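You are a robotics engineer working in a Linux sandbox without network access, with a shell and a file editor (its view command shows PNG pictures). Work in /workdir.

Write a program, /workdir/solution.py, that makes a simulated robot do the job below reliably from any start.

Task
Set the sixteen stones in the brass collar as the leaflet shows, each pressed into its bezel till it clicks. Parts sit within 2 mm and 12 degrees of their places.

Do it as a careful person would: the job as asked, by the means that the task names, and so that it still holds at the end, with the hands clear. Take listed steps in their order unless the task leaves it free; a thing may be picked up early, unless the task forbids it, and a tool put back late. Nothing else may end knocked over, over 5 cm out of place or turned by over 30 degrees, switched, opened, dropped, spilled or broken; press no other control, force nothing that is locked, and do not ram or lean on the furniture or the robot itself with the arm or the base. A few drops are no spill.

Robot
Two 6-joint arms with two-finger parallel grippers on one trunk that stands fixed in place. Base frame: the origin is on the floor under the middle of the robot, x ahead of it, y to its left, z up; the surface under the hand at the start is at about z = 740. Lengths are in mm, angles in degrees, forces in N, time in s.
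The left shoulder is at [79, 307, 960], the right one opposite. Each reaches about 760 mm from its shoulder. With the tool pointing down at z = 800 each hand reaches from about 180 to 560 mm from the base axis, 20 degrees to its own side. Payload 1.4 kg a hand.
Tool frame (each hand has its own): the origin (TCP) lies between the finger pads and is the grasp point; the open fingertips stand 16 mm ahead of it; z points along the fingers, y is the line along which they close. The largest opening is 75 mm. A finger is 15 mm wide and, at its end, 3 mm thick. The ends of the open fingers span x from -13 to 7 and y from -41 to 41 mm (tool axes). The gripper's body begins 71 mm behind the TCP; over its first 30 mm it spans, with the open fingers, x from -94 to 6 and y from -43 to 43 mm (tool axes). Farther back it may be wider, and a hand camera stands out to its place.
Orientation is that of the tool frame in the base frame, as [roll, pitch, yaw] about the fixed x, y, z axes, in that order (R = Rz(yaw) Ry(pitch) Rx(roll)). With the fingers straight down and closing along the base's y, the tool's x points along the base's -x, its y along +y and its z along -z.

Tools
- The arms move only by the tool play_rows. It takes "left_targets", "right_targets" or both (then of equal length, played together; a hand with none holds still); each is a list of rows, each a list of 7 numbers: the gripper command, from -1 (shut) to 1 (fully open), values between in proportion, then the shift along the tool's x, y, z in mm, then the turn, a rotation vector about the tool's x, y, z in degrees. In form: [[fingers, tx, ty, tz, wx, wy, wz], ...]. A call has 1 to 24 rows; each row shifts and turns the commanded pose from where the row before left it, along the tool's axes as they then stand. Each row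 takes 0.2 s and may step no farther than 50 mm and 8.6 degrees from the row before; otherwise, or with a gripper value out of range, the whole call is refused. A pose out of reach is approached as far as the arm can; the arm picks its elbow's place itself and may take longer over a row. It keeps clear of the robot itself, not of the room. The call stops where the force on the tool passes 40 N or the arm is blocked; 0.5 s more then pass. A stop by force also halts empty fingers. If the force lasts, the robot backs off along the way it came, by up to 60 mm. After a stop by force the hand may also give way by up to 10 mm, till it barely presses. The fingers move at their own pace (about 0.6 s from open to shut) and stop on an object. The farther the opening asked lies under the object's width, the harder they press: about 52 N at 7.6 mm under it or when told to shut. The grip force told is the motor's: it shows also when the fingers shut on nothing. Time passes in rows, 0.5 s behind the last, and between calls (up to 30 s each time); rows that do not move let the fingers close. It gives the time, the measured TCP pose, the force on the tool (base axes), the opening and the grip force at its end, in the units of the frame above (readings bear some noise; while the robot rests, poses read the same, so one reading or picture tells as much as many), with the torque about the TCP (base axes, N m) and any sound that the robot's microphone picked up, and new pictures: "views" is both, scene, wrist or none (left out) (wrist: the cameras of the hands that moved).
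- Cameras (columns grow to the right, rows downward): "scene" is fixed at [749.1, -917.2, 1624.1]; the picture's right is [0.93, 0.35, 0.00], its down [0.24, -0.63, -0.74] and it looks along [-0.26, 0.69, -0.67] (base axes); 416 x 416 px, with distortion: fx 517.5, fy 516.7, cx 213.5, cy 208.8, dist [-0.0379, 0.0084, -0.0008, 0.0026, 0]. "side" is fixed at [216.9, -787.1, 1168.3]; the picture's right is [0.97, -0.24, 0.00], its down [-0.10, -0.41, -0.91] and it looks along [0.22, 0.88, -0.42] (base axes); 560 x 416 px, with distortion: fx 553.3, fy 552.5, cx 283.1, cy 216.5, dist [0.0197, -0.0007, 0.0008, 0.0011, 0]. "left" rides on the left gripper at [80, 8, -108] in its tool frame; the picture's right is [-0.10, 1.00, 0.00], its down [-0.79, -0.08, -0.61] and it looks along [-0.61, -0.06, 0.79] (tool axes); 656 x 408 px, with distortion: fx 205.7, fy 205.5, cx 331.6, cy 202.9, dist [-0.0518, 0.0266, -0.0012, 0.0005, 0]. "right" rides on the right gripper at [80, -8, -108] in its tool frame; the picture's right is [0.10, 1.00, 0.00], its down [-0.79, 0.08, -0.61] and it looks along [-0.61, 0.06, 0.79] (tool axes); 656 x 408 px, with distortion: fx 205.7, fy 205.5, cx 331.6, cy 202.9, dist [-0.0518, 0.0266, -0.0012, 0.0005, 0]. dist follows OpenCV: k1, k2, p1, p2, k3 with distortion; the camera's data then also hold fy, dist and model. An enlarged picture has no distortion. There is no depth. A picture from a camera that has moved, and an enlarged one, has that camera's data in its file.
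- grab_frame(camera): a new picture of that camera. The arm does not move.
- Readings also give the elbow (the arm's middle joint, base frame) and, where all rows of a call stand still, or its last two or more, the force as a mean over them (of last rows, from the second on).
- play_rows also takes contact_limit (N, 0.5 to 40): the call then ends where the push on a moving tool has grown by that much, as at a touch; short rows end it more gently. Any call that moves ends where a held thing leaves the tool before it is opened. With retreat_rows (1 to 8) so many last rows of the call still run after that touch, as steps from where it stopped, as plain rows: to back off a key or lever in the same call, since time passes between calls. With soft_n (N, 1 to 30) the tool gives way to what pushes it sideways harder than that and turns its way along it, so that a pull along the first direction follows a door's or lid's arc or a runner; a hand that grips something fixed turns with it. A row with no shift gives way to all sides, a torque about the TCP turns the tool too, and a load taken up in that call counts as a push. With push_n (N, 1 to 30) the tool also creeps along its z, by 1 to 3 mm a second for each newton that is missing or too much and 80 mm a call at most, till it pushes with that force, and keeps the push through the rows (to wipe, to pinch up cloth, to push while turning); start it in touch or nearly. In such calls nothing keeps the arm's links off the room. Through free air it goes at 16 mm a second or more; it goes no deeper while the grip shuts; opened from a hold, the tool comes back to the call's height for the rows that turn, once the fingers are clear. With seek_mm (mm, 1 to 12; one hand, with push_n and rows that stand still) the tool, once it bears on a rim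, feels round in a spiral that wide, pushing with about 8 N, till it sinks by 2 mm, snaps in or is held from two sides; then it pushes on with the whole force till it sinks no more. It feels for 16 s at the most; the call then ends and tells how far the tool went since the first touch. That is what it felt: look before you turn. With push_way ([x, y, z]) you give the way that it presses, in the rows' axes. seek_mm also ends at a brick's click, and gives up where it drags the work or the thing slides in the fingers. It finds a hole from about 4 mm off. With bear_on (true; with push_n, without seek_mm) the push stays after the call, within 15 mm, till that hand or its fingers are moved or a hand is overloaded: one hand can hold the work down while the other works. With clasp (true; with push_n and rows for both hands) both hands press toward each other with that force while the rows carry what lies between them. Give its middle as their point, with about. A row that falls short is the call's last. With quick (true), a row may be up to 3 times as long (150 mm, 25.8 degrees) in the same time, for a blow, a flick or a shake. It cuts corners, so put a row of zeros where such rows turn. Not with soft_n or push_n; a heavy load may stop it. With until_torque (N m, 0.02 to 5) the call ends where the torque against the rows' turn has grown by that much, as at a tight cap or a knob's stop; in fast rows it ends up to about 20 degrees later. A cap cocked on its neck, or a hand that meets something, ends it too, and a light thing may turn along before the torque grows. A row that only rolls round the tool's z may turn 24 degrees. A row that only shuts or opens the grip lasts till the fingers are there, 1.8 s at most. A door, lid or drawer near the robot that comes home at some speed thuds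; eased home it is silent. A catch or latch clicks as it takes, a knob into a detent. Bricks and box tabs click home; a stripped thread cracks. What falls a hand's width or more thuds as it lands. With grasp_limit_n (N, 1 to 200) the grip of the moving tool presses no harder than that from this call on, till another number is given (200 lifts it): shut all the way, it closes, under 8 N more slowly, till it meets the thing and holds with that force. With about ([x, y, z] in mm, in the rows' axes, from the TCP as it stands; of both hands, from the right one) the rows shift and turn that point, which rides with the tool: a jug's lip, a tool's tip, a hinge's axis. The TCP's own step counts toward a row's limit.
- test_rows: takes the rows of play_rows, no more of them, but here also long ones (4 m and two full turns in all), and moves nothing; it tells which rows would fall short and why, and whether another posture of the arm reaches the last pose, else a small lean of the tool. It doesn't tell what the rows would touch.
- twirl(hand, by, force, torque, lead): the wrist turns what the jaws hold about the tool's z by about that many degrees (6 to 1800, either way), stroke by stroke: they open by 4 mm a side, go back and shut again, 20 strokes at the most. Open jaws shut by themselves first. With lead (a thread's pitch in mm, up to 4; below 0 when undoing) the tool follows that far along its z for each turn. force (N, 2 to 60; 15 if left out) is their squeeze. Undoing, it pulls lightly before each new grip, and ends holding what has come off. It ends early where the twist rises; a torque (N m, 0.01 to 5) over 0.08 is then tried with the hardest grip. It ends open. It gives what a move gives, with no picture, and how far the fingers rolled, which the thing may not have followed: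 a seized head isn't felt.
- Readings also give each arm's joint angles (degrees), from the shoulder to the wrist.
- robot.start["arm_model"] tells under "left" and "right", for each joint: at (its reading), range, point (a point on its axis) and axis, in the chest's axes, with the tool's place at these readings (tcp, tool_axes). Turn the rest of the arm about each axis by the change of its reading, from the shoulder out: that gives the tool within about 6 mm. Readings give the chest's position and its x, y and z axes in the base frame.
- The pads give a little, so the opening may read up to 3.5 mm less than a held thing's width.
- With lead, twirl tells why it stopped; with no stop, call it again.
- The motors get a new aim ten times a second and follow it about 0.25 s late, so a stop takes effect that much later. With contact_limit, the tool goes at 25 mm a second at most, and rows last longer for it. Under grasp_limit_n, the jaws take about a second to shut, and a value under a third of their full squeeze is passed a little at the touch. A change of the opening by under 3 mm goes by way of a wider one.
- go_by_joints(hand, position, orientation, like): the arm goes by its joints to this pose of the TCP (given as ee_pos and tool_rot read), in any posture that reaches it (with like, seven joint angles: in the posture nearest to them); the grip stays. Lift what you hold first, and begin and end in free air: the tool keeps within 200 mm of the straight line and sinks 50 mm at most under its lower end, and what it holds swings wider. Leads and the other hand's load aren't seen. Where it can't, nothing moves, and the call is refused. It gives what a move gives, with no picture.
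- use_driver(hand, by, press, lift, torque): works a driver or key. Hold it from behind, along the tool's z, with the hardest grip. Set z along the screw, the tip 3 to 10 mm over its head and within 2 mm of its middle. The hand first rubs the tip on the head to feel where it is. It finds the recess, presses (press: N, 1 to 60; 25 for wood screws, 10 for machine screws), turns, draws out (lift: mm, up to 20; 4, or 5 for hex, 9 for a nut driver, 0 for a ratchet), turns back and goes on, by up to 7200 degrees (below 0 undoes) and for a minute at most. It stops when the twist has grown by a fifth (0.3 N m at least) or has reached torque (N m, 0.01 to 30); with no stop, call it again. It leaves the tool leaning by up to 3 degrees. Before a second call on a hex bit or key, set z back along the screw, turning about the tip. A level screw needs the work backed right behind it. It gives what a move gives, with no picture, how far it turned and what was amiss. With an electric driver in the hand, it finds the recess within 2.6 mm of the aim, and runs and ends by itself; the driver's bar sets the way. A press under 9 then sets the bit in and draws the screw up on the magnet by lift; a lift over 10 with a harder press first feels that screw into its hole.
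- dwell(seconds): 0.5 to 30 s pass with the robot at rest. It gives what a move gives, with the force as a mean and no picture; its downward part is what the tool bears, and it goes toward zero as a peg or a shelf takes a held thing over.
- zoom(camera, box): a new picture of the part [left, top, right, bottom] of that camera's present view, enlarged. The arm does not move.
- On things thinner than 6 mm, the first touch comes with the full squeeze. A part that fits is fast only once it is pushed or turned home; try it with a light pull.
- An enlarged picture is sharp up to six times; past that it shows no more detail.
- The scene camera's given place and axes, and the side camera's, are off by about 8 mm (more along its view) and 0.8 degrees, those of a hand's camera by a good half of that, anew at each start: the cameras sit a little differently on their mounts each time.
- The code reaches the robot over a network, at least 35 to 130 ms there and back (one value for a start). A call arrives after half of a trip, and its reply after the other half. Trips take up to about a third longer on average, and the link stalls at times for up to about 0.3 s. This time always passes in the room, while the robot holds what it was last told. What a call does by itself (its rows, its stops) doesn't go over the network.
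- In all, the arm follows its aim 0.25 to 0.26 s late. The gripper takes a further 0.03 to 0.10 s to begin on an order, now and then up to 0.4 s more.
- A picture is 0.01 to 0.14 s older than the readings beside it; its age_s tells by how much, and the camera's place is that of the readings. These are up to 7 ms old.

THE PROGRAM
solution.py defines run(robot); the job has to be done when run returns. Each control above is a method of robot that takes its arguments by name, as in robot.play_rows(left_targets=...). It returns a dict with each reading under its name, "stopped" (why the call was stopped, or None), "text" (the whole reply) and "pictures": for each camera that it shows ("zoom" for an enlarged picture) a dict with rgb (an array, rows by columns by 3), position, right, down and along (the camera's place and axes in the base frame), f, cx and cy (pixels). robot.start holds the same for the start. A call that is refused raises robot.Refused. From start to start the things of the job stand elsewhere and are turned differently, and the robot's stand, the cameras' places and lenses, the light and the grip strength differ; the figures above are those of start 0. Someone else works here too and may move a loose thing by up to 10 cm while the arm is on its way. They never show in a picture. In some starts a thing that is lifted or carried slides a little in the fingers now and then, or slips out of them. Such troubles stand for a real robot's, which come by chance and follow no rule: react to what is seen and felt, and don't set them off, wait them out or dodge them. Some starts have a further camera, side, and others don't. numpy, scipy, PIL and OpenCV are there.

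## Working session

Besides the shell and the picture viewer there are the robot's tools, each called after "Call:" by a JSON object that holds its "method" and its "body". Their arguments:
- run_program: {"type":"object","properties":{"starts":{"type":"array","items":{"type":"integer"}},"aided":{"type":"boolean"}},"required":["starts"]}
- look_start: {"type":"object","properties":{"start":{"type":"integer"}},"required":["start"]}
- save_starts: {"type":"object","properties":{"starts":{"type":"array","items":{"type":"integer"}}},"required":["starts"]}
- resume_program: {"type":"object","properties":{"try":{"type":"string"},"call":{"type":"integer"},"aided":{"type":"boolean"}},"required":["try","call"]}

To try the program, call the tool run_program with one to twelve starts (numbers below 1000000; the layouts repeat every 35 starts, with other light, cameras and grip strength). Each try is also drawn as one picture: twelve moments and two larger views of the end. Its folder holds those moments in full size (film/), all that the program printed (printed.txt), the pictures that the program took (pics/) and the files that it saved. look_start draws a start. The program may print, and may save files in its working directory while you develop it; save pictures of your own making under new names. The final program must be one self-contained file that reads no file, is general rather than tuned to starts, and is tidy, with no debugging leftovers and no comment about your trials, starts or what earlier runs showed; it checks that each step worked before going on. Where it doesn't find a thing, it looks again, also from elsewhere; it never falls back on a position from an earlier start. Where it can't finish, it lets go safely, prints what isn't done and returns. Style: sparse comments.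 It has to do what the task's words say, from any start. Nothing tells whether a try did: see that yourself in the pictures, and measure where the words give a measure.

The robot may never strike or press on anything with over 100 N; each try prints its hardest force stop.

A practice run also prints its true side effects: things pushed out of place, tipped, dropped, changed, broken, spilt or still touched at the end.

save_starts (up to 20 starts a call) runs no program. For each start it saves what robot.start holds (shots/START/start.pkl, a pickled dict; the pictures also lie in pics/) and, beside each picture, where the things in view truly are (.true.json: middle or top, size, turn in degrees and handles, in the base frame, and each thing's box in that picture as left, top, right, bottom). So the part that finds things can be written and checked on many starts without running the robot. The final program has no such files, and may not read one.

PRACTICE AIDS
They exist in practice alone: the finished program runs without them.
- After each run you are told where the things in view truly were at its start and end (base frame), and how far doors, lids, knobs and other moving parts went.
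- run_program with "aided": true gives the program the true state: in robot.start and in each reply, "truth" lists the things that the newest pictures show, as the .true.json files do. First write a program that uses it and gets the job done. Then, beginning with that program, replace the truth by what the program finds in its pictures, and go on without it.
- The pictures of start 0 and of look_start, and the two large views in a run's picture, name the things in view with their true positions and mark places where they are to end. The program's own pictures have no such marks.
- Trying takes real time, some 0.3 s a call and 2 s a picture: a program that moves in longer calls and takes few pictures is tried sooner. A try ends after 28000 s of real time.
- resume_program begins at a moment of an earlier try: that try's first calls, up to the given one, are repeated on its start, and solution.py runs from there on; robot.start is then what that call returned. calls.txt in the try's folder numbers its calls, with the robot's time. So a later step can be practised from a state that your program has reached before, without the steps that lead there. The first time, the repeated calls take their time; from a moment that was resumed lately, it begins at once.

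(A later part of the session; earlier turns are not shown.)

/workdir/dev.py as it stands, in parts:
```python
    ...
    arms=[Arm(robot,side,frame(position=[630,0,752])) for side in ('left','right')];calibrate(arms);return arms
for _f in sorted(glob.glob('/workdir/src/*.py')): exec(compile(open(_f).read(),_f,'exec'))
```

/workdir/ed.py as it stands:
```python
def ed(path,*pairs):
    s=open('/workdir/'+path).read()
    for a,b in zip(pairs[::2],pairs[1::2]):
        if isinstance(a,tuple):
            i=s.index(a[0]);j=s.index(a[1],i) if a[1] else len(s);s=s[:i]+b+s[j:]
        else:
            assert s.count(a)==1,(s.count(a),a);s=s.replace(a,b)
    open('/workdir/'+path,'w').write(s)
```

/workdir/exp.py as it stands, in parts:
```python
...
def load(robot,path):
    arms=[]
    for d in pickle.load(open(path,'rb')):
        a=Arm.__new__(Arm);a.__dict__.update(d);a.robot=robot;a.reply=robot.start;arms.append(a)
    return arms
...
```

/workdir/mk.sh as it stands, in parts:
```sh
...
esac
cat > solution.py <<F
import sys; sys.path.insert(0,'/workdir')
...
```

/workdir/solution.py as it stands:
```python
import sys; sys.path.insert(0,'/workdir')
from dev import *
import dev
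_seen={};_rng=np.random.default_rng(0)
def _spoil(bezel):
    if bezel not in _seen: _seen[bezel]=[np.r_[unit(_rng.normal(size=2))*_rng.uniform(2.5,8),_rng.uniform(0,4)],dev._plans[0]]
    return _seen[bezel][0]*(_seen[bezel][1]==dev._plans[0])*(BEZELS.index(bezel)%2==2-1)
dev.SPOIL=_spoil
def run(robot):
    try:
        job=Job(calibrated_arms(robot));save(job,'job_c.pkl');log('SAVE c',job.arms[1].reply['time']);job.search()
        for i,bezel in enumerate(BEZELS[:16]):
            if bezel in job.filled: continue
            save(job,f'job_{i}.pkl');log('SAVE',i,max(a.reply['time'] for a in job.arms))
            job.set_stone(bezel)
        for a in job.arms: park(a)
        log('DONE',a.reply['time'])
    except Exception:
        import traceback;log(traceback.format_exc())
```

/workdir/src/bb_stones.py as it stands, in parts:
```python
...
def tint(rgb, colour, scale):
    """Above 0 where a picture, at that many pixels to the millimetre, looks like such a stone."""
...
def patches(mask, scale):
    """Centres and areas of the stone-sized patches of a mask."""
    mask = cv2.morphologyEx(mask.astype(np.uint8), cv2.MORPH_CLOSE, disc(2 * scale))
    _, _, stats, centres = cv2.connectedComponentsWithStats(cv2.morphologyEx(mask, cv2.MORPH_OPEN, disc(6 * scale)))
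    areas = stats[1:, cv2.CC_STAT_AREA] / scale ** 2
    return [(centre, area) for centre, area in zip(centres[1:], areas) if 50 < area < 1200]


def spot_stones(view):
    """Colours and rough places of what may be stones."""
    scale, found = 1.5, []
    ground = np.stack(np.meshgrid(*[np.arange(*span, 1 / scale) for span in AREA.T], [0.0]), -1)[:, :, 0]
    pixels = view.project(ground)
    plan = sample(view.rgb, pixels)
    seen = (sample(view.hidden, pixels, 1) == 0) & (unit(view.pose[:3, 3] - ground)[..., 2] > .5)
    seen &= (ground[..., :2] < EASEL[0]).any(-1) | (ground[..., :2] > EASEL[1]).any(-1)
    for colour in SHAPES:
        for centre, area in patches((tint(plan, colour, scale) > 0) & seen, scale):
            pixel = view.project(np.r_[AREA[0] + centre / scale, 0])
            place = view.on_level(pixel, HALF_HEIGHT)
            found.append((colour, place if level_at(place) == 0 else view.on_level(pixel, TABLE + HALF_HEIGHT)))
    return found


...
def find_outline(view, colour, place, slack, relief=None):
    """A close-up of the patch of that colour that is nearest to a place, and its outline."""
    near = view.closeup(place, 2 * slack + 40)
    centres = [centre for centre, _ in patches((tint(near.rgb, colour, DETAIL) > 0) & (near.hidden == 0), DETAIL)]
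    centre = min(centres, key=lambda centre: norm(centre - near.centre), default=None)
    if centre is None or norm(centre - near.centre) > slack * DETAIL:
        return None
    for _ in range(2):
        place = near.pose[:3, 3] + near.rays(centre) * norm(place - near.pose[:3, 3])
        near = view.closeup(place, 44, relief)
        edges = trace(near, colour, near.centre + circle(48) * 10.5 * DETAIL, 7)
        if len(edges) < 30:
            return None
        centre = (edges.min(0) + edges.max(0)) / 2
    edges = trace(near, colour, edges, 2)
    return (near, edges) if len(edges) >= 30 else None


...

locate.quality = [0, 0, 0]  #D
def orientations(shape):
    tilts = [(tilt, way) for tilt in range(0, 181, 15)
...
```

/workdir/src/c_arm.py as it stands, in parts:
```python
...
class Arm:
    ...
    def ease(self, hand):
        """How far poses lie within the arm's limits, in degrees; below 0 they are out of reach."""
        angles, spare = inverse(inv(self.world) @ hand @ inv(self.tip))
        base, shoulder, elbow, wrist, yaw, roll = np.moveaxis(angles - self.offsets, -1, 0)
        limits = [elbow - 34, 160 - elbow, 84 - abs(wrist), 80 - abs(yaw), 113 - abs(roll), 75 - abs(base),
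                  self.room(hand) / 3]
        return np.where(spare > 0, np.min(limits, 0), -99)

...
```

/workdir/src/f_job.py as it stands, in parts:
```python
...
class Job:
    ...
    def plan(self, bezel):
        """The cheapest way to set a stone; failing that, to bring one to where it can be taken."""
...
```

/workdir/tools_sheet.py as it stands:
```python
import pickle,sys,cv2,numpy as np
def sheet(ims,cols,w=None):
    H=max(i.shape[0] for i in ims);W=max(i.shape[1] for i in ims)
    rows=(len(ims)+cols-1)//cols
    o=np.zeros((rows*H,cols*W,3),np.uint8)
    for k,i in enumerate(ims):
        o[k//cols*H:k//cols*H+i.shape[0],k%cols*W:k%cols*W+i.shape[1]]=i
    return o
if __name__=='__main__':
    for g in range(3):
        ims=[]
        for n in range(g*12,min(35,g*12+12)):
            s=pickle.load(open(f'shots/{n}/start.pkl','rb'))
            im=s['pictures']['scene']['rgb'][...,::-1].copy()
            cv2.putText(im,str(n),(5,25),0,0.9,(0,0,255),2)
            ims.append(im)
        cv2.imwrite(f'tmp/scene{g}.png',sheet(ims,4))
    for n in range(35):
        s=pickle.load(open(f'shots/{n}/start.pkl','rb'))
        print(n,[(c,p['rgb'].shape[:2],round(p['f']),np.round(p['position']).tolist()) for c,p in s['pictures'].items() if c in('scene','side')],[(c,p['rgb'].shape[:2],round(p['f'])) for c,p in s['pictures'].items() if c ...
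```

```bash
cd /workdir && cat src/d_setup.py src/e_plan.py
```

```text
# ---------------------------------------------------------------- getting one's bearings

class Trouble(Exception):
    pass


def beside(arm, ahead, outward, height, heading=0.0, tilt=0.0):
    """A hand pose given from the arm's foot, mirrored for the right arm."""
    pose = frame(pointing(heading * arm.sign, tilt), [ahead, outward * arm.sign, 0])
    pose = arm.world @ pose
    pose[2, 3] = height
    return pose


def park(arm):
    arm.travel(beside(arm, 190, 170, 120, 40), 70)


def calibrate_tips(arm):
    """Finds the fingertips in the camera's frame; two openings give their distance."""
    eye, local = arm.eye[:3, 3], apply(inv(arm.eye), np.array([-2.0, 0, -1]))[0]
    for aside in (100, 30, 170, -40, 230, 65, 135, 0):
        arm.travel(frame(pointing(0, 0), [-300, aside * arm.sign, 45]), 70)
        ends, gaps = [], []
        for gap in (68, 10):
            arm.set_gap(gap, 5)
            ends.append(finger_ends(View(arm.enlarge(local, 115), arm.eye)))
            gaps.append(arm.opening())
        if any(end is None for end in ends):
            log('tips none')  #D
            continue
        (wide, narrow), middles = np.diff(ends, axis=1)[:, 0], np.mean(ends, 1)
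        scale = (gaps[0] - gaps[1]) / (wide[1] - narrow[1])
        log('tips', arm.side, middles.ravel(), scale, wide, narrow * scale - [0, gaps[1], 0])  #D
        if abs(scale - 1) < .3 and norm(middles[0] - middles[1]) < 1 and abs(wide[2]) < 3.5:
            arm.tip_seen = apply(inv(arm.eye), eye + (middles.mean(0) - eye) * scale)[0]
            return arm.adopt(arm.errors)
    raise Trouble(f'the {arm.side} fingertips are not to be made out')


def sight_collar(arm, slack):
    view = arm.look(COLLAR_MIDDLE, 300)
    before = view.pose  #D
    middle = align_to_collar(view, slack, least=150)
    if middle is not None:
        arm.learn(view, middle)
        log(' sight', view.angles, view.quality, apply(view.pose @ inv(before), middle)[0] - middle) if 0 else 0  #D
    else:  #D
        log(' sight failed', view.angles, getattr(view, 'quality', None))  #D
    return middle is not None


def locate_collar(arm, guess, spread):
    for ahead, outward, heading in ((300, -170, -15), (380, -280, 0), (380, -40, -30), (300, -330, 20)):
        arm.collar = guess
        arm.adopt(arm.errors)
        arm.travel(beside(arm, ahead, outward, 230, heading, 35), rest=2)
        score, pose = find_collar(arm.look(COLLAR_MIDDLE, 350 + 2 * spread), np.eye(4), spread, range(-24, 25, 4))
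        log('collar', score, (arm.collar @ pose)[:3, 3], rotvec(pose[:3, :3]))  #D
        arm.collar = guess @ pose
        arm.adopt(arm.errors)
        if score > .4 and sight_collar(arm, 25):
            return
    raise Trouble('the collar is not to be found')


def calibrate_joints(arm):
    """Looks at the collar from postures that differ as much as can be."""
    hands = arm.viewpoints(COLLAR_MIDDLE, (210, 260, 320, 380))
    postures = arm.joints(hands) * [2, 2, 2, 1.5, 2, 1]
    chosen = [0]
    for _ in range(11):
        chosen.append(norm(postures[:, None] - postures[chosen[1:] or chosen], axis=2).min(1).argmax())
    chosen = chosen[1:]
    while chosen:
        nearest = chosen[arm.distance(hands[chosen]).argmin()]
        chosen.remove(nearest)
        arm.travel(hands[nearest], 70, rest=2)
        sight_collar(arm, 30 if len(arm.sightings) < 5 else 12)
    log('errors', arm.errors, 'rms', np.sqrt((arm.residual ** 2).mean(0)), 'tip', arm.tip[:3, 3] - TIP, 't', arm.reply['time'])  #D
    if len(arm.sightings) < 6:
        raise Trouble(f'the {arm.side} hand sees too little of the collar')


def calibrate(arms):
    guess, spread = arms[0].collar, 220
    park(arms[1])
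    for arm in arms:
        locate_collar(arm, guess, spread)
        calibrate_tips(arm)
        calibrate_joints(arm)
        park(arm)
        guess, spread = arm.foot @ inv(arm.world), 50


# ---------------------------------------------------------------- choosing grasps

MARGINS = (0, 1, 2, 3, 5, 7)
TILTS = (-36, -28, -18, -8, 2, 12, 22, 30, 37, 43, 49, 53, 57)
DROP = RIM + 3 - FLOOR


class Relief:
    """Heights of all that the hands must keep off, widened by each of the margins."""
    CORNER, SIZE = AREA[0] - 160, (np.ptp(AREA, axis=0) + 320).astype(int)

    def __init__(self, solids):
        heights = np.full(self.SIZE[::-1], TABLE, np.float32)
        solids = [stacked((grid(*BOARD.T), 0)), stacked((grid(*EASEL.T), 300)), *solids]
        for solid in sorted(solids, key=lambda solid: solid[:, 2].max()):
            hull = cv2.convexHull((solid[:, :2] - self.CORNER).astype(np.float32))
            cv2.fillConvexPoly(heights, np.round(hull * 8).astype(np.int32), float(solid[:, 2].max()), shift=3)
        self.maps = np.dstack([cv2.dilate(heights, disc(2 * margin)) for margin in MARGINS])

    def heights(self, points):
        x, y = np.moveaxis(np.clip(points[..., :2] - self.CORNER + .5, 0, self.SIZE - 1).astype(int), -1, 0)
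        return self.maps[y, x]

    def crowding(self, points):
        """A cost for each set of points that rises as they come near to something."""
        clear = (points[..., 2:] > self.heights(points) - .6).all(-2)
        return np.array([np.inf, 4, 2.5, 1.5, .8, .25, 0])[clear.sum(-1)]

    def screens(self, eye, rays, place):
        """Which lines of sight meet something before they come to a stone's place."""
        blocked = False
        for height in (level_at(place, 2) if place[2] < 0 else 0) + np.arange(2, 15, 2.0):
            points = eye + rays * (height - eye[..., 2:]) / np.minimum(rays[..., 2:], -1e-3)
            before = ((points - place) * rays)[..., :2].sum(-1) < 0
            blocked = blocked | (before & (self.heights(points)[..., 1] > height))
        return blocked


def hand_points(narrow, wide):
    """Points of the hand and of the room that its fingers sweep between two openings."""
    depth, across, outward, sign = grid((0, 4, 8, 13, 19, 27), np.linspace(0, 1, 6), (0, .5, 1), (1, -1)).T
    width, thickness = (np.interp(depth, FINGER[:, 0], FINGER[:, i]) for i in (1, 2))
    y = sign * (narrow[:, None] / 2 * (1 - outward) + (wide[:, None] / 2 + thickness) * outward)
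    fingers = np.stack(np.broadcast_arrays(-across * width, y, -depth), -1)
    rest = np.vstack([GRIPPER_BODY, CAMERA_BOX])
    return np.concatenate([fingers, np.broadcast_to(rest, (len(y), *rest.shape))], 1)


def strain(arm, hands):
    """A cost for each pose that rises toward the arm's limits."""
    ease = np.minimum(arm.ease(hands), arm.ease(raised(hands, 25)) + 1)
    return np.where(ease > 1.5, .12 * np.maximum(10 - ease, 0) + (arm.joints(hands)[..., 4] / 50) ** 2, np.inf)


def contacts(stone, across):
    """Where jaws that close along those directions meet a stone: its wall's line, its width and the wobble."""
    wall, local = outline(stone.shape), across @ stone.pose[:3, :3]
    ways = unit(local[:, :2] + 1e-9)
    one, other = (softmax(sign * ways @ wall.T / .1, axis=1) @ wall for sign in (1, -1))
    skew = np.abs(((one - other) * ways[:, ::-1] * [1, -1]).sum(1))
    lines = np.stack([np.c_[(one + other) / 2, np.full(len(ways), z)] for z in (-4.4, -1.5, 1.4)], 1)
    return apply(stone.pose, lines), np.ptp(stone.solid() @ across.T, axis=0), .5 * skew + 8 * np.abs(local[:, 2])


class Grasps:
    """The best grasp of a stone for each heading and tilt of a hand."""

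    def __init__(self, arm, stone, relief):
        first = azimuth(stone.pose[:3, 2 if 25 < tilt_of(stone.pose) < 155 else 0])
        lifts, headroom = ((-1.5, 2.5), 2.5) if stone.vague else ((0, 3.5), 0)
        options = grid(first + np.arange(0, 360, 15), TILTS, range(-4, 13, 2), lifts, (8, 16))
        heading, tilt, ahead, lift, slack = options.T
        rotations = pointing(heading, tilt)
        lines, width, wobble = contacts(stone, rotations[:, :, 1])
        places = lines[:, 1] - rot_about(2, heading)[:, :, 0] * ahead[:, None]
        places[:, 2] = stone.solid()[:, 2].min() + lift + FINGER[0, 1] * np.sin(np.radians(np.maximum(-tilt, 0)))
        hands = frame(rotations, places)
        x, _, z = np.moveaxis(apply(inv(hands), lines), -1, 0)
        on_pad = np.clip(np.min([-x, -z, .73 * (FINGER[0, 1] + x - .94 * z)], 0), -1, 4.5).mean(1)
        costs = strain(arm, hands) + wobble + .2 * (width - width.min()) + .5 * (4.5 - on_pad) + .4 * lift
        costs += 1.5 * (slack < 10) + ((tilt - 12) / 25) ** 2 if stone.vague else .5 * (slack < 10)
        for failed in stone.failed_grasps:
            costs += 2.5 * (norm(rotvec(rotations @ failed.T), axis=1) < 25)
        costs[on_pad < 1] = np.inf
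        open_ = np.isfinite(costs)
        points = hand_points(width[open_] - 2 * headroom, (width + slack)[open_])
        costs[open_] += relief.crowding(apply(raised(hands[open_], -headroom), points))
        rows = costs.reshape(24 * len(TILTS), -1)
        best = (rows.argmin(1) + np.arange(len(rows)) * rows.shape[1])[np.isfinite(rows.min(1))]
        self.hands, self.costs, self.tilts, self.wobble = hands[best], costs[best], tilt[best], wobble[best]
        self.widths, self.gaps, self.lifts = width[best], (width + slack)[best], lift[best]
        self.arm, self.stone, self.held = arm, stone, inv(self.hands) @ stone.pose

    def plan(self, kind, index, end, cost):
        return Plan(kind, self.arm, self.stone, self.held[index], end, cost,
                    self.gaps[index], self.widths[index], self.wobble[index], self.lifts[index] == 0)


@dataclass
class Plan:
    """To set, relay or drag a stone: its pose in the hand's frame, and the hand's pose where it lets go."""
    kind: str
    arm: Arm
    stone: Stone
    held: np.ndarray
    end: np.ndarray
    cost: float
    gap: float
    width: float = 0.0
    wobble: float = 0.0
    touches: bool = False


def plan_setting(arm, stone, grasps, relief, seat):
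    """How to take an upright stone straight to its bezel, if that can be done."""
    overhangs = stone.place[2] > 0 and (level_at(stone.solid()) < 0).any()
    if tilt_of(stone.pose) > 5 or overhangs or not len(grasps.costs):
        return None
    turns = frame(rot_about(2, np.arange(0, 360, SYMMETRY[stone.shape] or 15)))
    ends = (raised(seat, DROP) @ turns)[None] @ inv(grasps.held)[:, None]
    usable = (grasps.wobble < 1) & ((grasps.tilts < 35) | stone.staged)
    costs = np.where(usable, grasps.costs + ((grasps.tilts - 8) / 25) ** 2, np.inf)[:, None] + strain(arm, ends)
    costs += np.abs(wrapped(azimuth(ends[..., :3, 1]) - 90 - azimuth(COLLAR_MIDDLE + [120, 0, 0] - seat[:3, 3]))) / 90
    which, turn = np.nonzero(costs < costs.min() + 8)
    if not len(which):
        return None
    points = hand_points(grasps.widths[which], grasps.widths[which] + 9)
    costs = costs[which, turn] + .6 * relief.crowding(apply(raised(ends[which, turn], -1.5), points))
    if np.isfinite(costs).any():
        best = costs.argmin()
        return grasps.plan('set', which[best], ends[which[best], turn[best]], costs[best])


def staging_spots(arm, relief):
    """A few level, free spots that both hands can reach."""
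    spots = apply(arm.world @ inv(arm.foot), grid(range(340, 461, 10), range(-140, 141, 10), [0]))
    spots[:, 2] = level_at(spots)
    around = np.vstack([np.c_[circle(24) * radius, np.zeros(24)] for radius in range(0, 50, 7)])
    taken = relief.heights(spots[:, None] + around)[..., 2] != spots[:, 2:]
    merits = np.where(taken, norm(around, axis=1), 50).min(1) - .05 * np.abs(norm(spots - arm.world[:3, 3], axis=1) - 420)
    chosen = []
    while len(chosen) < 4 and (not chosen or merits.max() > 30):
        chosen.append(spots[merits.argmax()])
        merits[norm(spots - chosen[-1], axis=1) < 50] = -99
    return chosen


def plan_put_down(arm, held, shape, relief):
    """For each hold, the cost and the hand's pose that leave a stone most upright, best turned and easy to take again."""
    heading, tilt = grid(range(0, 360, 15), TILTS[:-1]).T
    corner = FINGER[0, 1] * np.sin(np.radians(np.maximum(-tilt, 0)))
    ends = np.array([frame(pointing(heading, tilt), spot + np.outer(corner, [0, 0, 1])) for spot in staging_spots(arm, relief)])
    points = hand_points(np.full(1, 12.0), np.full(1, 36.0))[0]
    costs = strain(arm, ends) + np.minimum(relief.crowding(apply(ends, points)), 60)
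    extremes = costs.reshape(len(ends), 24, -1)[..., [0, -2]].sum(-1)
    next_flip = np.repeat(np.minimum(extremes, 8), len(TILTS) - 1)
    usable = np.isfinite(costs.ravel())
    ends, costs, next_flip = ends.reshape(-1, 4, 4)[usable], costs.ravel()[usable], next_flip[usable]
    poses = ends[None] @ held[:, None]
    leans = tilt_of(poses)
    falls = (poses[..., 2, :3] @ BODY[shape][::5].T).min(-1) + poses[..., 2, 3] - level_at(ends[:, :3, 3])
    turns = np.abs(wrapped(azimuth(poses[..., :3, 0]), SYMMETRY[shape] or 1e-6))
    costs = costs + np.interp(leans, (0, 25, 45, 82, 95, 180), (0, 2, 10, 10, 12, 26)) + .25 * np.maximum(falls, 0)
    costs += np.where(leans < 45, turns / 25, next_flip / 2)
    return costs.min(1), ends[costs.argmin(1)]


def plan_relay(arm, stone, grasps, relief):
    """How to move a stone to a handy spot, where it can be grasped anew."""
    if not len(grasps.costs):
        return None
    costs, ends = plan_put_down(arm, grasps.held, stone.shape, relief)
    best = (costs + grasps.costs).argmin()
    return grasps.plan('relay', best, ends[best], costs[best] + grasps.costs[best])


def plan_drag(arm, stone, relief):
    """How to draw a stone nearer and onto free ground, with the fingertips on its top."""
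    outward = unit((stone.place - arm.world[:3, 3]) * [1, 1, 0])
    ways = np.c_[circle(24), np.zeros(24)]
    ground = stone.place + np.einsum('d,wk->wdk', (15, 25, 40, 55), ways)[:, :, None] + 13 * ways
    blocked = (relief.heights(ground)[..., 0] > stone.solid()[:, 2].min() + 3).mean((1, 2))
    way = ways[(10 * blocked + ways @ outward).argmin()]
    heading, tilt = grid(azimuth(outward) + np.arange(-60, 61, 10), (*TILTS[5:], 60, 63)).T
    hands = frame(pointing(heading, tilt), [*stone.place[:2], stone.solid()[:, 2].max()])
    points = hand_points(np.zeros(1), np.full(1, 4.0))[0]
    costs = tilt / 40 + sum(2.5 * (norm(rotvec(hands[:, :3, :3] @ failed.T), axis=1) < 8) for failed in stone.failed_grasps)
    for length in (0, 20, 40):
        ends = frame(position=length * way) @ hands
        costs = costs + strain(arm, ends) + relief.crowding(apply(ends, points))
    best = costs.argmin()
    if np.isfinite(costs[best]):
        return Plan('drag', arm, stone, inv(hands[best]) @ stone.pose, ends[best], costs[best], 4.0)
```

```bash
cd /workdir && cat src/f_job.py; cat tmp/t21.py
```

```text
# ---------------------------------------------------------------- the job

CARRY = 38.0
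TIP_GAP = 1.3
YAW = np.array([[0, 0, 8.0]])
ANY_SHIFT = np.eye(3) * 4


class Mishap(Exception):
    """A stone isn't where, or as, it was thought to be."""


def framed(eyes, target, spots, width):
    """Which spots each camera pose shows well in a picture round the target, and how steeply."""
    local = apply(inv(eyes), np.vstack([target, spots]))
    flat = local[..., :2] / np.maximum(local[..., 2:], 1)
    middle, flat = flat[:, :1], flat[:, 1:]
    inside = (abs(flat - middle) < width / local[:, :1, 2:] * [.46, .28]) & (abs(flat) < [1.45, .9])
    past_fingers = (flat[..., 1] < -.18) | (abs(flat[..., 0]) > .25 + flat[..., 1])
    steepness = unit(eyes[:, None, :3, 3] - spots)[..., 2]
    return steepness * (inside.all(-1) & past_fingers & (steepness > .65))


def sweep(arm, spots, width):
    """Views that together show the spots from above."""
    arm.gap = 0
    while len(spots):
        target = spots[norm(spots - spots[0], axis=1) < width / 2].mean(0)
        hands = arm.viewpoints(target, np.array([.55, .7, .9]) * width)
        shown = framed(hands @ arm.eye, target, spots, width)
        if shown.any():
            best = (shown.sum(1) + 30 * (shown[:, 0] > 0) - .1 * arm.distance(hands) + 99 * shown.any(1)).argmax()
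            arm.travel(hands[best], 70, rest=2)
            yield arm.look(target, width)
            spots = spots[1:][shown[best, 1:] == 0]
        else:
            spots = spots[1:]


class Job:
    def __init__(self, arms):
        self.arms, self.busy = arms, None
        self.loose, self.filled = [], []
        self.collar, self.collar_lost = np.eye(4), False

    def use(self, arm):
        if self.busy not in (None, arm):
            park(self.busy)
        self.busy = arm

    def seated(self):
        return [apply(bezel.seat, BODY[bezel.shape]) for bezel in self.filled]

    def clicks(self):
        return sum(arm.clicks for arm in self.arms)

    def on_collar(self, place):
        x, y, _ = apply(inv(self.collar), place)[0]
        return np.hypot(x, y) < 130 and x < 10

    def relief(self, without=None):
        return Relief([apply(self.collar, solid) for solid in CUPS + LINKS + self.seated()]
                      + [stone.solid() for stone in self.loose if stone is not without])

    # -- finding stones

    def fitting(self, colour, shape):
        return [stone for stone in self.loose if (stone.colour, stone.shape) == (colour, shape)]

    def lacking(self, colour, shape):
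        empty = [bezel for bezel in BEZELS if (bezel.colour, bezel.shape) == (colour, shape) and bezel not in self.filled]
        return len(empty) - len(self.fitting(colour, shape))

    def wanted(self):
        return {colour for colour, shapes in SHAPES.items() for shape in shapes if self.lacking(colour, shape) > 0}

    def known(self, colour, place, within):
        places = [stone.place for stone in self.loose if stone.colour == colour]
        places += [(self.collar @ bezel.seat)[:3, 3] for bezel in self.filled if bezel.colour == colour]
        return any(norm((other - place)[:2]) < within for other in places)

    def guess(self, colour, place):
        """On the collar, a stone is likely to be the one for the nearest empty bezel."""
        seats = {bezel: self.collar @ bezel.seat for bezel in BEZELS if bezel.colour == colour}
        bezel = min(seats, key=lambda bezel: norm(seats[bezel][:3, 3] - place)
                    + 500 * (bezel in self.filled or self.lacking(colour, bezel.shape) <= 0))
        height = 16 if norm((place - self.collar[:3, 3])[:2]) < 57 else 11
        return Stone(colour, bezel.shape, frame(self.collar[:3, :3], [*place[:2], height]), True)

    def inspect(self, arm, colour, place):
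        """Looks at a place from several sides, till it is plain what lies there and how."""
        self.use(arm)
        relief, views, glimpses, stone, blanks = self.relief(), [], [], None, 0
        arm.gap, hands = 0, arm.viewpoints(place, (150, 190, 250, 320))
        eyes = (hands @ arm.eye)[:, :3, 3]
        rays = unit(place - eyes)
        costs = norm(place - eyes, axis=1) / 80 + 2 * relief.screens(eyes, unit(place - [0, 0, 9] - eyes), place)
        for slope in (.65, .55, .42, .42, .7)[:len(hands)]:
            best = (costs + 6 * np.abs(rays[:, 2] + slope) + arm.distance(hands) / 150).argmin()
            costs += 8 * np.maximum(rays @ rays[best] - .5, 0)
            arm.travel(hands[best], rest=2)
            view = arm.look(place, 100)
            keep('insp', view, Stone(colour, 'small', np.eye(4)), frame(position=place), arm)  #D
            seen = find_outline(view, colour, place, 15 if len(views) > 1 else 22)
            blanks += seen is None
            if blanks == 2:
                break
            if seen is None:
                continue
            draw(seen[0], [], seen[1])  #D
            views.append(view), glimpses.append(seen)
            place = meeting_point(glimpses)
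            if self.known(colour, place, 9):
                return None
            if self.on_collar(place):
                stone = self.guess(colour, place) if len(views) > 2 else None
                lead = 0  #D
                if len(views) > 3:
                    break
            elif len(views) > 1:
                stone, lead = identify([find_outline(view, colour, place, 12, relief) for view in views], colour)
                if lead > .35:
                    break
        if stone:
            report('vague' if stone.vague else 'found', stone, arm, len(views), round(lead, 2))  #D
            if not stone.vague:
                stone.settle()
            self.loose.append(stone)
        else:  #D
            log('nothing', colour, place, len(views))  #D
        return stone

    def search(self, near=None):
        """Looks for the stones that are missing, first round a place, then everywhere, and ever more closely."""
        spots = grid(np.arange(*AREA[:, 0], 20), np.arange(*AREA[:, 1], 20), [0])
        spots = spots[(level_at(spots) == 0) | (self.relief().heights(spots)[:, 0] < 0)]
        spots = spots[spots[:, 0] > self.arms[0].world[0, 3] + 130]
        rounds = [(spots, width) for width in (420, 330, 260)]
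        if near is not None:
            rounds = [(spots[norm(spots - near, axis=1) < radius], width) for radius, width in ((55, 300), (135, 360))] + rounds
        for number, (spots, width) in enumerate(rounds):
            log('search', number, self.wanted(), 't', self.arms[0].reply['time'])  #D
            self.loose = [stone for stone in self.loose if self.lacking(stone.colour, stone.shape) >= 0]
            distances = np.array([norm(spots - arm.world[:3, 3], axis=1) for arm in self.arms])
            for arm, own in sorted(zip(self.arms, distances == distances.min(0)), key=lambda pair: -pair[1].sum()):
                if own.any() and self.wanted():
                    self.use(arm)
                    hints = [hint for view in sweep(arm, spots[own], width) for hint in spot_stones(view)]
                    self.follow_up(arm, [hint for hint in hints if number or self.filled or not self.on_collar(hint[1])],
                                   spots[own])
            if not self.wanted():
                return

    def follow_up(self, arm, hints, spots):
        hints = [(colour, place) for colour, place in hints if norm(spots - place, axis=1).min() < 30]
        while hints := [hint for hint in hints if hint[0] in self.wanted() and not self.known(*hint, 15)]:
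            colour, first = min(hints, key=lambda hint: norm(hint[1] - arm.hand()[:3, 3]) + 999 * self.on_collar(hint[1]))
            same = [hint[0] == colour and norm(hint[1] - first) < 12 for hint in hints]
            self.inspect(arm, colour, np.mean([hint[1] for hint in itertools.compress(hints, same)], 0))
            hints = [hint for hint, done in zip(hints, same) if not done]

    def find_again(self, arm, stone):
        self.loose.remove(stone)
        found = self.inspect(arm, stone.colour, stone.place)
        if found is None:
            self.search(stone.place)
        elif norm(found.place - stone.place) < 15:
            found.failed_grasps, found.staged = stone.failed_grasps, stone.staged

    # -- handling them

    def approach(self, plan):
        """Brings the hand over a stone; returns the stone's pose as seen from there, and the hand's height over its goal."""
        arm, stone = plan.arm, plan.stone
        hover = 10 + (plan.kind != 'drag') * np.ptp(stone.solid()[:, 2])
        arm.gap = plan.gap
        arm.travel(raised(stone.pose @ inv(plan.held), hover), settle=.6)
        if stone.vague:
            level = self.collar_height(arm, stone.pose)
            pose = None if level is None else raised(stone.pose, level)
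        else:
            view = arm.look(stone.place, 90)
            pose = locate(view, stone, stone.pose, self.relief(stone))
            keep('hover', view, stone, stone.pose if pose is None else pose, arm)  #D
        log('  hover', np.array(locate.quality) * 100, *(() if pose is None else (pose[:3, 3] - stone.place, round(wrapped(azimuth(pose[:3, 0]) - azimuth(stone.pose[:3, 0])), 1))))  #D
        if pose is None:
            raise Mishap('it lies otherwise')
        return pose, hover

    def drag(self, plan):
        arm, stone = plan.arm, plan.stone
        shift = (plan.end @ plan.held - stone.pose)[:3, 3]
        pose, hover = self.approach(plan)
        hand = pose @ inv(plan.held)
        arm.move(raised(hand, hover), settle=.4)
        arm.steer(np.zeros(3), raised(hand, hover)[:3, 3], 1.2)
        arm.bear_down([0, 0, hand[2, 3] - arm.hand()[2, 3]], 1, 2, 3)
        log('  drag', (arm.hand() - hand)[:3, 3], force(arm))  #D
        arm.bear_down(shift)
        log('  drag', (arm.hand() - hand)[:3, 3], force(arm))  #D
        stone.pose = frame(position=shift / 2) @ stone.pose
        arm.move(raised(arm.hand(), CARRY), pace=.6)
        self.find_again(arm, stone)

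    def reach_round(self, plan, grasp, hover):
        """Lowers the open fingers on both sides of a stone."""
        arm, (x, y, z) = plan.arm, grasp[:3, 3]
        for _ in range(3):
            arm.move(raised(grasp, hover), settle=.4)
            for height in (4, 4, 0):
                above = arm.hand()[2, 3] - z
                if height or above < 8:
                    arm.steer(np.zeros(3), [x, y, z + above], 1.2)
                    arm.bear_down([0, 0, height - above], *((1, 2) if plan.touches and not height else ()))
            error = (arm.hand() - grasp)[:3, 3]
            log('  touch', error @ rot_about(2, azimuth(grasp[:3, 1]) - 90), force(arm))  #D
            if norm(error[:2]) < 2.5 and abs(error[2]) < 4:
                return
        raise Mishap('the fingers do not get round it')

    def take(self, plan):
        """Picks a stone up; returns its pose in the hand."""
        arm, stone = plan.arm, plan.stone
        pose, hover = self.approach(plan)
        self.reach_round(plan, pose @ inv(plan.held), hover)
        arm.set_gap(0, 5)
        if abs(arm.opening() + 1.5 - plan.width) > (10 if stone.vague else 2.5 + plan.wobble):
            log('  gap', arm.opening(), plan.width)  #D
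            raise Mishap('it is not between the fingers')
        held = inv(arm.hand()) @ pose
        held[1, 3] = plan.held[1, 3]
        if stone.vague:
            arm.move(raised(arm.hand(), 8), pace=.4, settle=.3)
            lifted = self.collar_height(arm, arm.hand() @ held)
            log('  lifted', arm.opening(), lifted)  #D
            if lifted is None or lifted > pose[2, 3] - stone.place[2] + 2:
                arm.move(raised(arm.hand(), -8), pace=.4, settle=.3)
                raise Mishap('the collar comes along')
        else:
            held = self.measure_hold(plan, held)
        arm.move(raised(arm.hand(), CARRY - arm.hand()[2, 3]), pace=.6)
        self.check_hold(plan)
        return held

    def measure_hold(self, plan, held):
        """A picture tells the line on which a grasped stone lies; the fingertips on the ground tell how far along."""
        arm, stone = plan.arm, plan.stone
        view = arm.look((arm.hand() @ held)[:3, 3], 90)
        keep('shut', view, stone, view.hand @ held, arm)  #D
        pose = follow(view, stone, view.hand @ held, 1.2)
        ray = unit(pose[:3, 3] - view.pose[:3, 3])
        tips, bottom = (apply(view.hand, points)[:, 2].min()
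                        for points in (np.vstack(finger_pieces(plan.width)), apply(held, BODY[stone.shape])))
        log('  shut', arm.opening(), round(plan.width, 1), 'moved', (pose - view.hand @ held)[:3, 3], round(azimuth(pose[:3, 0]) - azimuth((view.hand @ held)[:3, 0]), 1), 'under', round(tips - bottom, 1), 'ray', round(ray[2], 2), np.array(follow.quality) * 10)  #D
        if plan.touches:
            pose[:3, 3] += ray * ray[2] * np.clip(tips - bottom - TIP_GAP, -4, 3) / (ray[2] ** 2 + .15)
        return inv(view.hand) @ pose

    def check_hold(self, plan):
        if plan.arm.opening() < 5 or plan.arm.has_dropped():
            plan.stone.pose = on_board(plan.arm.hand() @ plan.held, np.zeros(3))
            raise Mishap('it has slipped out')

    def let_go(self, plan, rise=CARRY):
        plan.arm.set_gap(max(plan.width, plan.arm.opening()) + 9, 3)
        plan.arm.move(raised(plan.arm.hand(), rise), pace=.6)

    def put_down(self, plan, held, end):
        arm, stone = plan.arm, plan.stone
        points = np.vstack([apply(held, BODY[stone.shape]), *finger_pieces(plan.width)])
        end = raised(end, level_at(end[:3, 3]) - apply(end, points)[:, 2].min())
        arm.travel(raised(end, 12), CARRY, settle=.4)
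        self.check_hold(plan)
        arm.bear_down([0, 0, end[2, 3] - arm.hand()[2, 3]], 1, 2)
        stone.pose, stone.failed_grasps, stone.staged = arm.hand() @ held, [], True
        self.let_go(plan)
        self.find_again(arm, stone)

    def sight_collar(self, view, others=()):
        """The collar's pose as this view shows it, or None."""
        pose, local = view.pose, inv(self.collar)
        view.pose = local @ pose
        others = [*others, *(stone.solid() for stone in self.loose if self.on_collar(stone.place))]
        found = align_to_collar(view, 6, self.seated() + [apply(local, other) for other in others], firmness=2)
        collar, view.pose, self.collar_lost = pose @ inv(view.pose), pose, found is None
        return None if found is None else collar

    def collar_height(self, arm, pose):
        """How much higher than thought the collar shows next to a stone at that pose."""
        view = arm.look(.7 * pose[:3, 3] + .3 * apply(self.collar, COLLAR_MIDDLE)[0], 200)
        collar = self.sight_collar(view, [apply(pose, BODY['large'])])
        draw(view, [apply(collar if collar is not None else self.collar, cup) for cup in CUPS], big=True)  #D
        return None if collar is None else apply(collar @ inv(self.collar), pose[:3, 3])[0, 2] - pose[2, 3]

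    def find_collar_again(self, arm):
        middle = apply(self.collar, COLLAR_MIDDLE)[0]
        hands = arm.viewpoints(middle, (260, 320))
        steepness = unit((hands @ arm.eye)[:, :3, 3] - middle)[:, 2]
        arm.gap = 0
        arm.travel(hands[(steepness - arm.distance(hands) / 900).argmax()], rest=2)
        self.collar = find_collar(arm.look(middle, 480), self.collar, 110, range(-30, 31, 3))[1]
        collar = self.sight_collar(arm.look(apply(self.collar, COLLAR_MIDDLE)[0], 300))
        self.collar = on_board(self.collar if collar is None else collar, COLLAR_MIDDLE)
        log('collar again', self.collar[:3, 3], azimuth(self.collar[:3, 0]), collar is None)  #D

    def line_up(self, plan, held, bezel):
        """Brings the held stone just over its bezel; returns the seat's pose, or None if that can't be done."""
        arm, stone = plan.arm, plan.stone
        arm.travel(raised(plan.end @ plan.held @ inv(held), 4), CARRY, settle=.8)
        for attempt in range(8):
            self.check_hold(plan)
            view = arm.look(apply(self.collar, .7 * bezel.seat[:3, 3] + .3 * COLLAR_MIDDLE)[0], 200)
            keep('over', view, stone, view.hand @ held, arm)  #D
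            pose = follow(view, stone, view.hand @ held, .4)
            slide = (inv(view.hand) @ pose - held)[:3, 3]
            collar = self.sight_collar(view, [apply(pose, BODY[stone.shape])])
            draw(view, [apply(collar if collar is not None else self.collar, cup) for cup in CUPS], big=True)  #D
            log('  over', slide, np.array(follow.quality) * 10, np.array(getattr(view, 'quality', [0, 0])) * [1, 10])  #D
            if norm(slide) > 1.5 or collar is None:
                return None
            seat = collar @ bezel.seat
            goal = seat[:3, 3] + [0, 0, DROP]
            goal = goal + (SPOIL(bezel) if SPOIL else 0)  #D
            error = goal - pose[:3, 3]
            twist = wrapped(azimuth(seat[:3, 0]) - azimuth(pose[:3, 0]), SYMMETRY[stone.shape] or 1e-6)
            log('    err', error, round(twist, 1), 'fix', (seat - bezel.seat)[:3, 3], rotvec(collar[:3, :3]))  #D
            if norm(error[:2]) < .5 + .1 * attempt and abs(error[2]) < 1.9 + .1 * attempt and abs(twist) < 2 + .3 * attempt:
                self.collar = on_board(collar, bezel.seat[:3, 3])
                stone.pose = pose
                report('  drop', stone, arm)  #D
                keep('drop', view, stone, pose - frame(position=(seat - bezel.seat)[:3, 3]) + np.eye(4), arm)  #D
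                return seat
            if abs(twist) > 1.5:
                arm.move(nudged(view.hand, np.r_[error[:2], max(error[2] + 2, 0), 0, 0, twist], pose[:3, 3]), settle=.5)
            arm.steer(held[:3, 3] + slide, goal, .35)

    def press(self, arm, seat, newtons):
        """Presses on the stone in a bezel with the shut fingertips."""
        rotation, top = arm.hand()[:3, :3], seat[:3, 3] + [0, 0, HALF_HEIGHT]
        point = np.array([-np.interp(-rotation[2, 0], (-.35, 0, .35, .65), (10, 6, 3, 1.5)), 0, 0])
        hand = frame(rotation, top - rotation @ point)
        arm.set_gap(0, 3)
        arm.move(raised(hand, 9), settle=.4)
        arm.steer(point, top + [0, 0, 9], 1)
        arm.bear_down([0, 0, -9], *np.arange(2, newtons + 1, 2), newtons)
        log('  press', apply(arm.hand(), point)[0] - top, force(arm))  #D
        arm.bear_down([0, 0, 0], -newtons / 2, -newtons)
        arm.move(raised(hand, 25))

    # -- the order of things

    def plan(self, bezel):
        """The cheapest way to set a stone; failing that, to bring one to where it can be taken."""
        def choices(stones):
            for stone in stones:
                relief = self.relief(stone)
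                yield from ((arm, stone, Grasps(arm, stone, relief), relief) for arm in self.arms)

        def cheapest(plans):
            return min(filter(None, plans), key=lambda plan: plan.cost, default=None)

        strays = [stone for stone in self.loose if stone.vague]
        stones = strays or self.fitting(bezel.colour, bezel.shape)
        if not stones:
            raise Trouble(f'a {bezel.shape} {bezel.colour} stone is not to be found')
        neighbours = [other for other in self.loose
                      if other not in stones and min(norm(other.place - stone.place) for stone in stones) < 60]
        options = list(choices(stones))
        plan = (cheapest(plan_setting(*option, self.collar @ bezel.seat) for option in options if not strays)
                or cheapest(plan_relay(*option) for option in options)
                or cheapest(plan_relay(*option) for option in choices(neighbours))
                or cheapest(plan_drag(arm, stone, relief) for arm, stone, _, relief in options))
        if not plan:
            raise Trouble(f'no hand can get at a {stones[0].shape} {stones[0].colour} stone')
        return plan

    def carry_out(self, plan, bezel):
        arm, stone, clicks = plan.arm, plan.stone, self.clicks()
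        if plan.kind == 'drag':
            return self.drag(plan)
        held = self.take(plan)
        if plan.kind == 'relay':
            return self.put_down(plan, held, plan.end)
        seat = self.line_up(plan, held, bezel)
        if seat is None:
            return self.put_down(plan, held, plan_put_down(arm, held[None], stone.shape, self.relief(stone))[1][0])
        self.let_go(plan, 16)
        stone.pose = seat
        peek(self, arm, stone, seat)  #D
        for newtons in (8, 14):
            self.press(arm, seat, newtons)
            if self.clicks() > clicks:
                return
        raise Mishap('it has not clicked')

    def set_stone(self, bezel):
        clicks = self.clicks()
        for _ in range(20):
            if self.collar_lost:
                self.find_collar_again(self.busy)
            if not self.fitting(bezel.colour, bezel.shape):
                self.search()
            plan = self.plan(bezel)
            log('PLAN', bezel.name, plan.arm.side, plan.kind, describe(plan), 't', max(arm.reply['time'] for arm in self.arms))  #D
            self.use(plan.arm)
            plan.stone.failed_grasps.append((plan.stone.pose @ inv(plan.held))[:3, :3])
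            try:
                self.carry_out(plan, bezel)
            except Mishap as mishap:
                log('MISHAP', mishap)  #D
                self.let_go(plan)
                self.find_again(plan.arm, plan.stone)
            if self.clicks() > clicks:
                self.loose = [stone for stone in self.loose if norm((stone.pose - self.collar @ bezel.seat)[:2, 3]) > 12]
                return self.filled.append(bezel)
        raise Trouble(f'the {bezel.name} will not go in')


def withdraw(arm):
    """Lays down what the hand may hold, and clears away."""
    if arm.gap == 0 and arm.opening() > 5:
        hand = arm.hand()
        arm.move(raised(hand, min(level_at(hand[:3, 3]) + 14 - hand[2, 3], 0)), pace=.5)
        arm.set_gap(arm.opening() + 10, 3)
    park(arm)


def run(robot):
    guess = frame(position=[630, 0, 752])
    job = Job([Arm(robot, side, guess) for side in ('left', 'right')])
    try:
        calibrate(job.arms)
        job.search()
        for bezel in BEZELS:
            job.set_stone(bezel)
    except (Trouble, robot.Refused) as trouble:
        print('Stopped:', trouble)
        print('Not set:', '; '.join(bezel.name for bezel in BEZELS if bezel not in job.filled))
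    else:
        print('All sixteen stones have clicked into their bezels.')
    for arm in job.arms:
        withdraw(arm)
from rv import *
job=job_of('030_start9',0)
for s in job.loose:
    rel=job.relief(s);G=[len(Grasps(a,s,rel).costs) for a in job.arms]
    if max(G)<6: print(s.shape,s.colour,s.place,round(tilt_of(s.pose)),G,[p and describe(p)+str((p.end@p.held-s.pose)[:3,3]) for a in job.arms for p in [plan_drag(a,s,rel)]])
print(job.plan(BEZELS[0]).kind)
```

```bash
cd /workdir && cat tmp/rv.py; sed -i 's/^for s in job.loose:$/for s in job.loose: s.vague=False\nfor s in job.loose:/' tmp/t21.py && python - <<'E'
from ed import ed
ed('src/f_job.py','if norm(slide) > 1.5 or collar is None:','if norm(slide) > 1.1 or collar is None:')
E
cd tmp && OFF=1 python t21.py
```

```text
import sys; sys.path.insert(0,'/workdir')
import os,json; os.environ['OFF']='1'
from dev import *
import dev
from tools_sheet import sheet
class R: pass
def job_of(run,i=None):
    d=glob.glob('/workdir/runs/'+run)[0];fs=sorted(glob.glob(d+'/job_[0-9]*.pkl'),key=lambda f:int(f.split('_')[-1][:-4]));f=fs[-1] if i is None else d+f'/job_{i}.pkl'
    loose,filled,collar,D,busy,_=pickle.load(open(f,'rb'));arms=[]
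    for x in D:
        a=Arm.__new__(Arm);a.__dict__.update(x);a.reply={};arms.append(a)
    job=Job(arms);job.loose,job.filled,job.collar=loose,[BEZELS[i] for i in filled],collar;return job
def view_at(run,t,arm,gap,k=0):
    d=glob.glob('/workdir/runs/'+run)[0]
    Z=[float(l.split()[1]) for l in open(d+'/calls.txt') if l.split()[-1]=='zoom']
    F=sorted(glob.glob(d+'/pics/*zoom.png'),key=lambda f:int(f.split('/')[-1].split('_')[0]));Z=Z[-len(F):]
    f=F[next(i for i,z in enumerate(Z) if z>t+.3)+k];pic=json.load(open(f[:-3]+'json'));pic['rgb']=cv2.imread(f)[...,::-1].copy()
    arm.enlarge=lambda *a:pic;arm.reply={arm.side+'_finger_gap':gap};return arm.look(np.zeros(3),100)
def show(view,solids=(),edges=(),text=''):
    im=np.ascontiguousarray(view.rgb[...,::-1]).copy();im[view.hidden>0]=im[view.hidden>0]//2+np.uint8([90,0,0])
    for X,c in zip(solids,[(0,255,0),(0,0,255)]): cv2.polylines(im,[np.round(cv2.convexHull(view.project(X).astype(np.float32))*8).astype(np.int32)],True,c,1,cv2.LINE_AA,3)
    for q in edges: cv2.circle(im,np.round(q*8).astype(int),6,(255,0,255),-1,cv2.LINE_AA,3)
    cv2.putText(im,text,(3,14),0,.45,(0,255,0),1);return im
oval blue [  63.4 -151.1    6. ] 0 [0, 3] [None, '[  63. -151.    6.] (9, 53)->(9, 53) held [4.8 0.  3.6] gap 4 cost 1.3 tilt 0->0[-38.6 -10.4   0. ]']
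teardrop teal [ 12.2 302.3  -2.9] 35 [0, 0] ['[ 12. 302.  -3.] (-4, 43)->(-4, 43) held [ 5.8 -0.   6.3] gap 4 cost 1.1 tilt 35->35[-38.6  10.4   0. ]', None]
large teal [ 73.7 151.5   6. ] 0 [0, 0] [None, None]
drag
```

Call:
{"method": "look_start", "body": {"start": 9}}

```text
time: 0.0
left_ee_pos: [265.9, 68.7, 964.6]
left_tool_rot: [179.9, 0.3, 180.0]
left_contact_force: [0.1, 0.6, 0.6]
left_moment: [0.01, -0.01, 0.0]
left_finger_gap: 75.1
left_gripper_force: 0.0
left_joint angles: [42.9, 14.8, 0.0, 91.3, 73.7, 90.3, 42.9]
left_elbow: [123.9, 240.0, 1215.1]
right_ee_pos: [218.8, -503.0, 993.6]
right_tool_rot: [-179.2, -0.2, 179.9]
right_contact_force: [0.7, 0.6, -0.1]
right_moment: [-0.02, 0.0, -0.04]
right_finger_gap: 75.1
right_gripper_force: 0.1
right_joint angles: [-44.6, 2.9, 0.0, 98.6, 78.1, 90.7, -44.6]
right_elbow: [84.2, -323.1, 1224.2]
chest position: [0.0, -0.2, 960.2]
chest axes: [[1.0, 0.0, 0.0], [0.0, 1.0, 0.0], [0.0, 0.0, 1.0]]
pictures: runs/033_start9/pics/000_scene.png, runs/033_start9/pics/000_right.png, runs/033_start9/pics/000_left.png, runs/033_start9/pics/000_side.png
```

```bash
cd /workdir && ls shots | head -50; cat > tmp/t22.py <<'E'
import json,glob,numpy as np
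for s in range(35):
    fs=glob.glob(f'/workdir/shots/{s}/pics/*.true.json')+glob.glob(f'/workdir/shots/{s}/*.true.json')
    T={}
    for f in fs:
        d=json.load(open(f))
        d=d if isinstance(d,list) else d.get('things',d)
        for t in d: T[t['name']+str(t.get('centre'))]=t
    st=[t for t in T.values() if 'stone' in t['name']]
    far=[]
    for t in st:
        c=np.array(t['centre']);r=min(np.hypot(c[0]-60,c[1]-y) for y in (300,-300))
        if r>650: far.append((t['name'],t['centre'],t.get('tilt'),round(r)))
    print(s,len(st),far)
E
python tmp/t22.py
```

```text
0
1
10
11
12
13
14
15
16
17
18
19
2
20
21
22
23
24
25
26
27
28
29
3
30
31
32
33
34
4
5
6
7
8
9
0 15 []
1 16 [('small round teal stone', [713.0, -153.0, 746.0], 0, 669)]
2 16 []
3 16 []
4 16 [('small round white stone', [713.0, 365.0, 746.0], 164, 656), ('small round teal stone', [732.0, 220.0, 758.0], 0, 677)]
5 16 []
6 16 []
7 16 []
8 16 []
9 16 [('square blue stone', [714.0, -229.0, 758.0], 0, 658), ('oval blue stone', [755.0, -192.0, 758.0], 0, 703), ('large round teal stone', [761.0, 105.0, 758.0], 0, 728)]
10 16 []
11 16 []
12 16 []
13 16 []
14 16 []
15 16 []
16 16 []
17 16 []
18 16 []
19 16 []
20 16 []
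21 16 []
22 16 []
23 16 []
24 16 [('small round white stone', [689.0, 93.0, 758.0], 0, 662)]
25 16 []
26 16 []
27 16 []
28 16 []
29 16 []
30 16 [('oval orange stone', [663.0, -57.0, 758.0], 0, 650)]
31 16 []
32 16 []
33 16 []
34 16 []
```

View /workdir/runs/033_start9/pics/000_side.png

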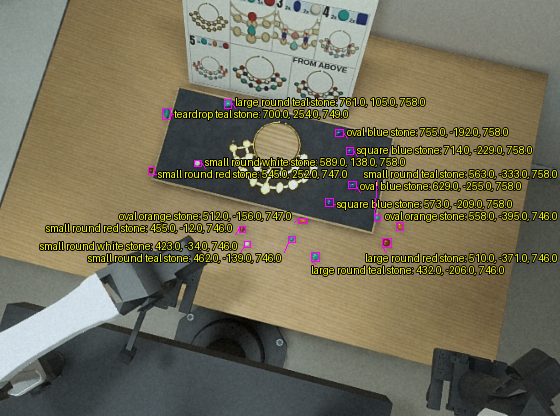

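View /workdir/runs/033_start9/pics/000_scene.png

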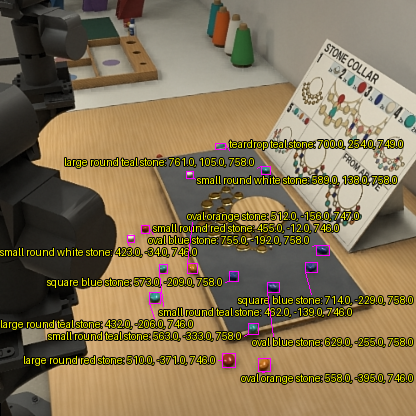

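```bash
cd /workdir && cat > build.py <<'E'
import glob,re,ast,sys
text=''.join(open(f).read() for f in sorted(glob.glob('src/*.py')))
text=''.join(l for l in text.splitlines(True) if not l.rstrip().endswith('#D'))
text=re.sub(r'\n{4,}','\n\n\n',text)
tree=ast.parse(text)
import builtins
defined=set(dir(builtins));used=set();attrs=set();setattrs=set()
for n in ast.walk(tree):
    if isinstance(n,(ast.FunctionDef,ast.ClassDef)): defined.add(n.name)
    elif isinstance(n,ast.arg): defined.add(n.arg)
    elif isinstance(n,ast.alias): defined.add(n.asname or n.name)
    elif isinstance(n,ast.ExceptHandler) and n.name: defined.add(n.name)
    elif isinstance(n,ast.Name): (used if isinstance(n.ctx,ast.Load) else defined).add(n.id)
    elif isinstance(n,ast.Attribute): (attrs if isinstance(n.ctx,ast.Load) else setattrs).add(n.attr)
print('undefined',used-defined)
print('unused',defined-used-attrs-set(dir(builtins)))
print('unused attrs',setattrs-attrs)
for f in ast.walk(tree):
    if isinstance(f,ast.FunctionDef):
        st={n.id for n in ast.walk(f) if isinstance(n,ast.Name) and isinstance(n.ctx,ast.Store)}|{a.arg for a in f.args.args}
        ld={n.id for n in ast.walk(f) if isinstance(n,ast.Name) and isinstance(n.ctx,ast.Load)}
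        if st-ld-{'_','self'}: print(' in',f.name,st-ld-{'_','self'})
print('lines',text.count('\n'),'long',[i+1 for i,l in enumerate(text.split('\n')) if len(l)>120])
open(sys.argv[1] if len(sys.argv)>1 else 'solution.py','w').write(text)
E
python build.py
```

```text
undefined set()
unused {'YAW', '__init__', 'run', '_', 'mishap', 'ANY_SHIFT'}
unused attrs set()
 in spot_stones {'area'}
 in ease {'shoulder'}
lines 1588 long [280, 329, 547, 590, 1120, 1129, 1132, 1167, 1246, 1309, 1317, 1325, 1341, 1479, 1560]
```

```bash
cd /workdir && python - <<'E'
from ed import ed
ed('src/f_job.py','YAW = np.array([[0, 0, 8.0]])\nANY_SHIFT = np.eye(3) * 4\n','',
 '''            except Mishap as mishap:
                log('MISHAP', mishap)  #D
''','''            except Mishap as mishap:
                log('MISHAP', mishap)  #D
                print(f'Trying again with the {plan.stone.shape} {plan.stone.colour} stone: {mishap}.')
''')
ed('src/bb_stones.py','''"""Centres and areas of the stone-sized patches of a mask."""''','''"""Centres of the stone-sized patches of a mask."""''',
 'return [(centre, area) for centre, area in zip(centres[1:], areas) if 50 < area < 1200]','return centres[1:][(areas > 50) & (areas < 1200)]',
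 'for centre, area in patches(','for centre in patches(',
 'centres = [centre for centre, _ in patches((tint(near.rgb, colour, DETAIL) > 0) & (near.hidden == 0), DETAIL)]','centres = patches((tint(near.rgb, colour, DETAIL) > 0) & (near.hidden == 0), DETAIL)',
 'locate.quality = [0, 0, 0]  #D\ndef orientations','locate.quality = [0, 0, 0]  #D\ndef orientations')
ed('src/c_arm.py','base, shoulder, elbow, wrist, yaw, roll = np.moveaxis(angles - self.offsets, -1, 0)','base, _, elbow, wrist, yaw, roll = np.moveaxis(angles - self.offsets, -1, 0)')
E
python build.py && python -c "import solution"
```

```text
undefined set()
unused {'run', '_', '__init__'}
unused attrs set()
lines 1587 long [280, 329, 547, 590, 1120, 1129, 1132, 1167, 1244, 1307, 1315, 1323, 1339, 1477, 1559]
```

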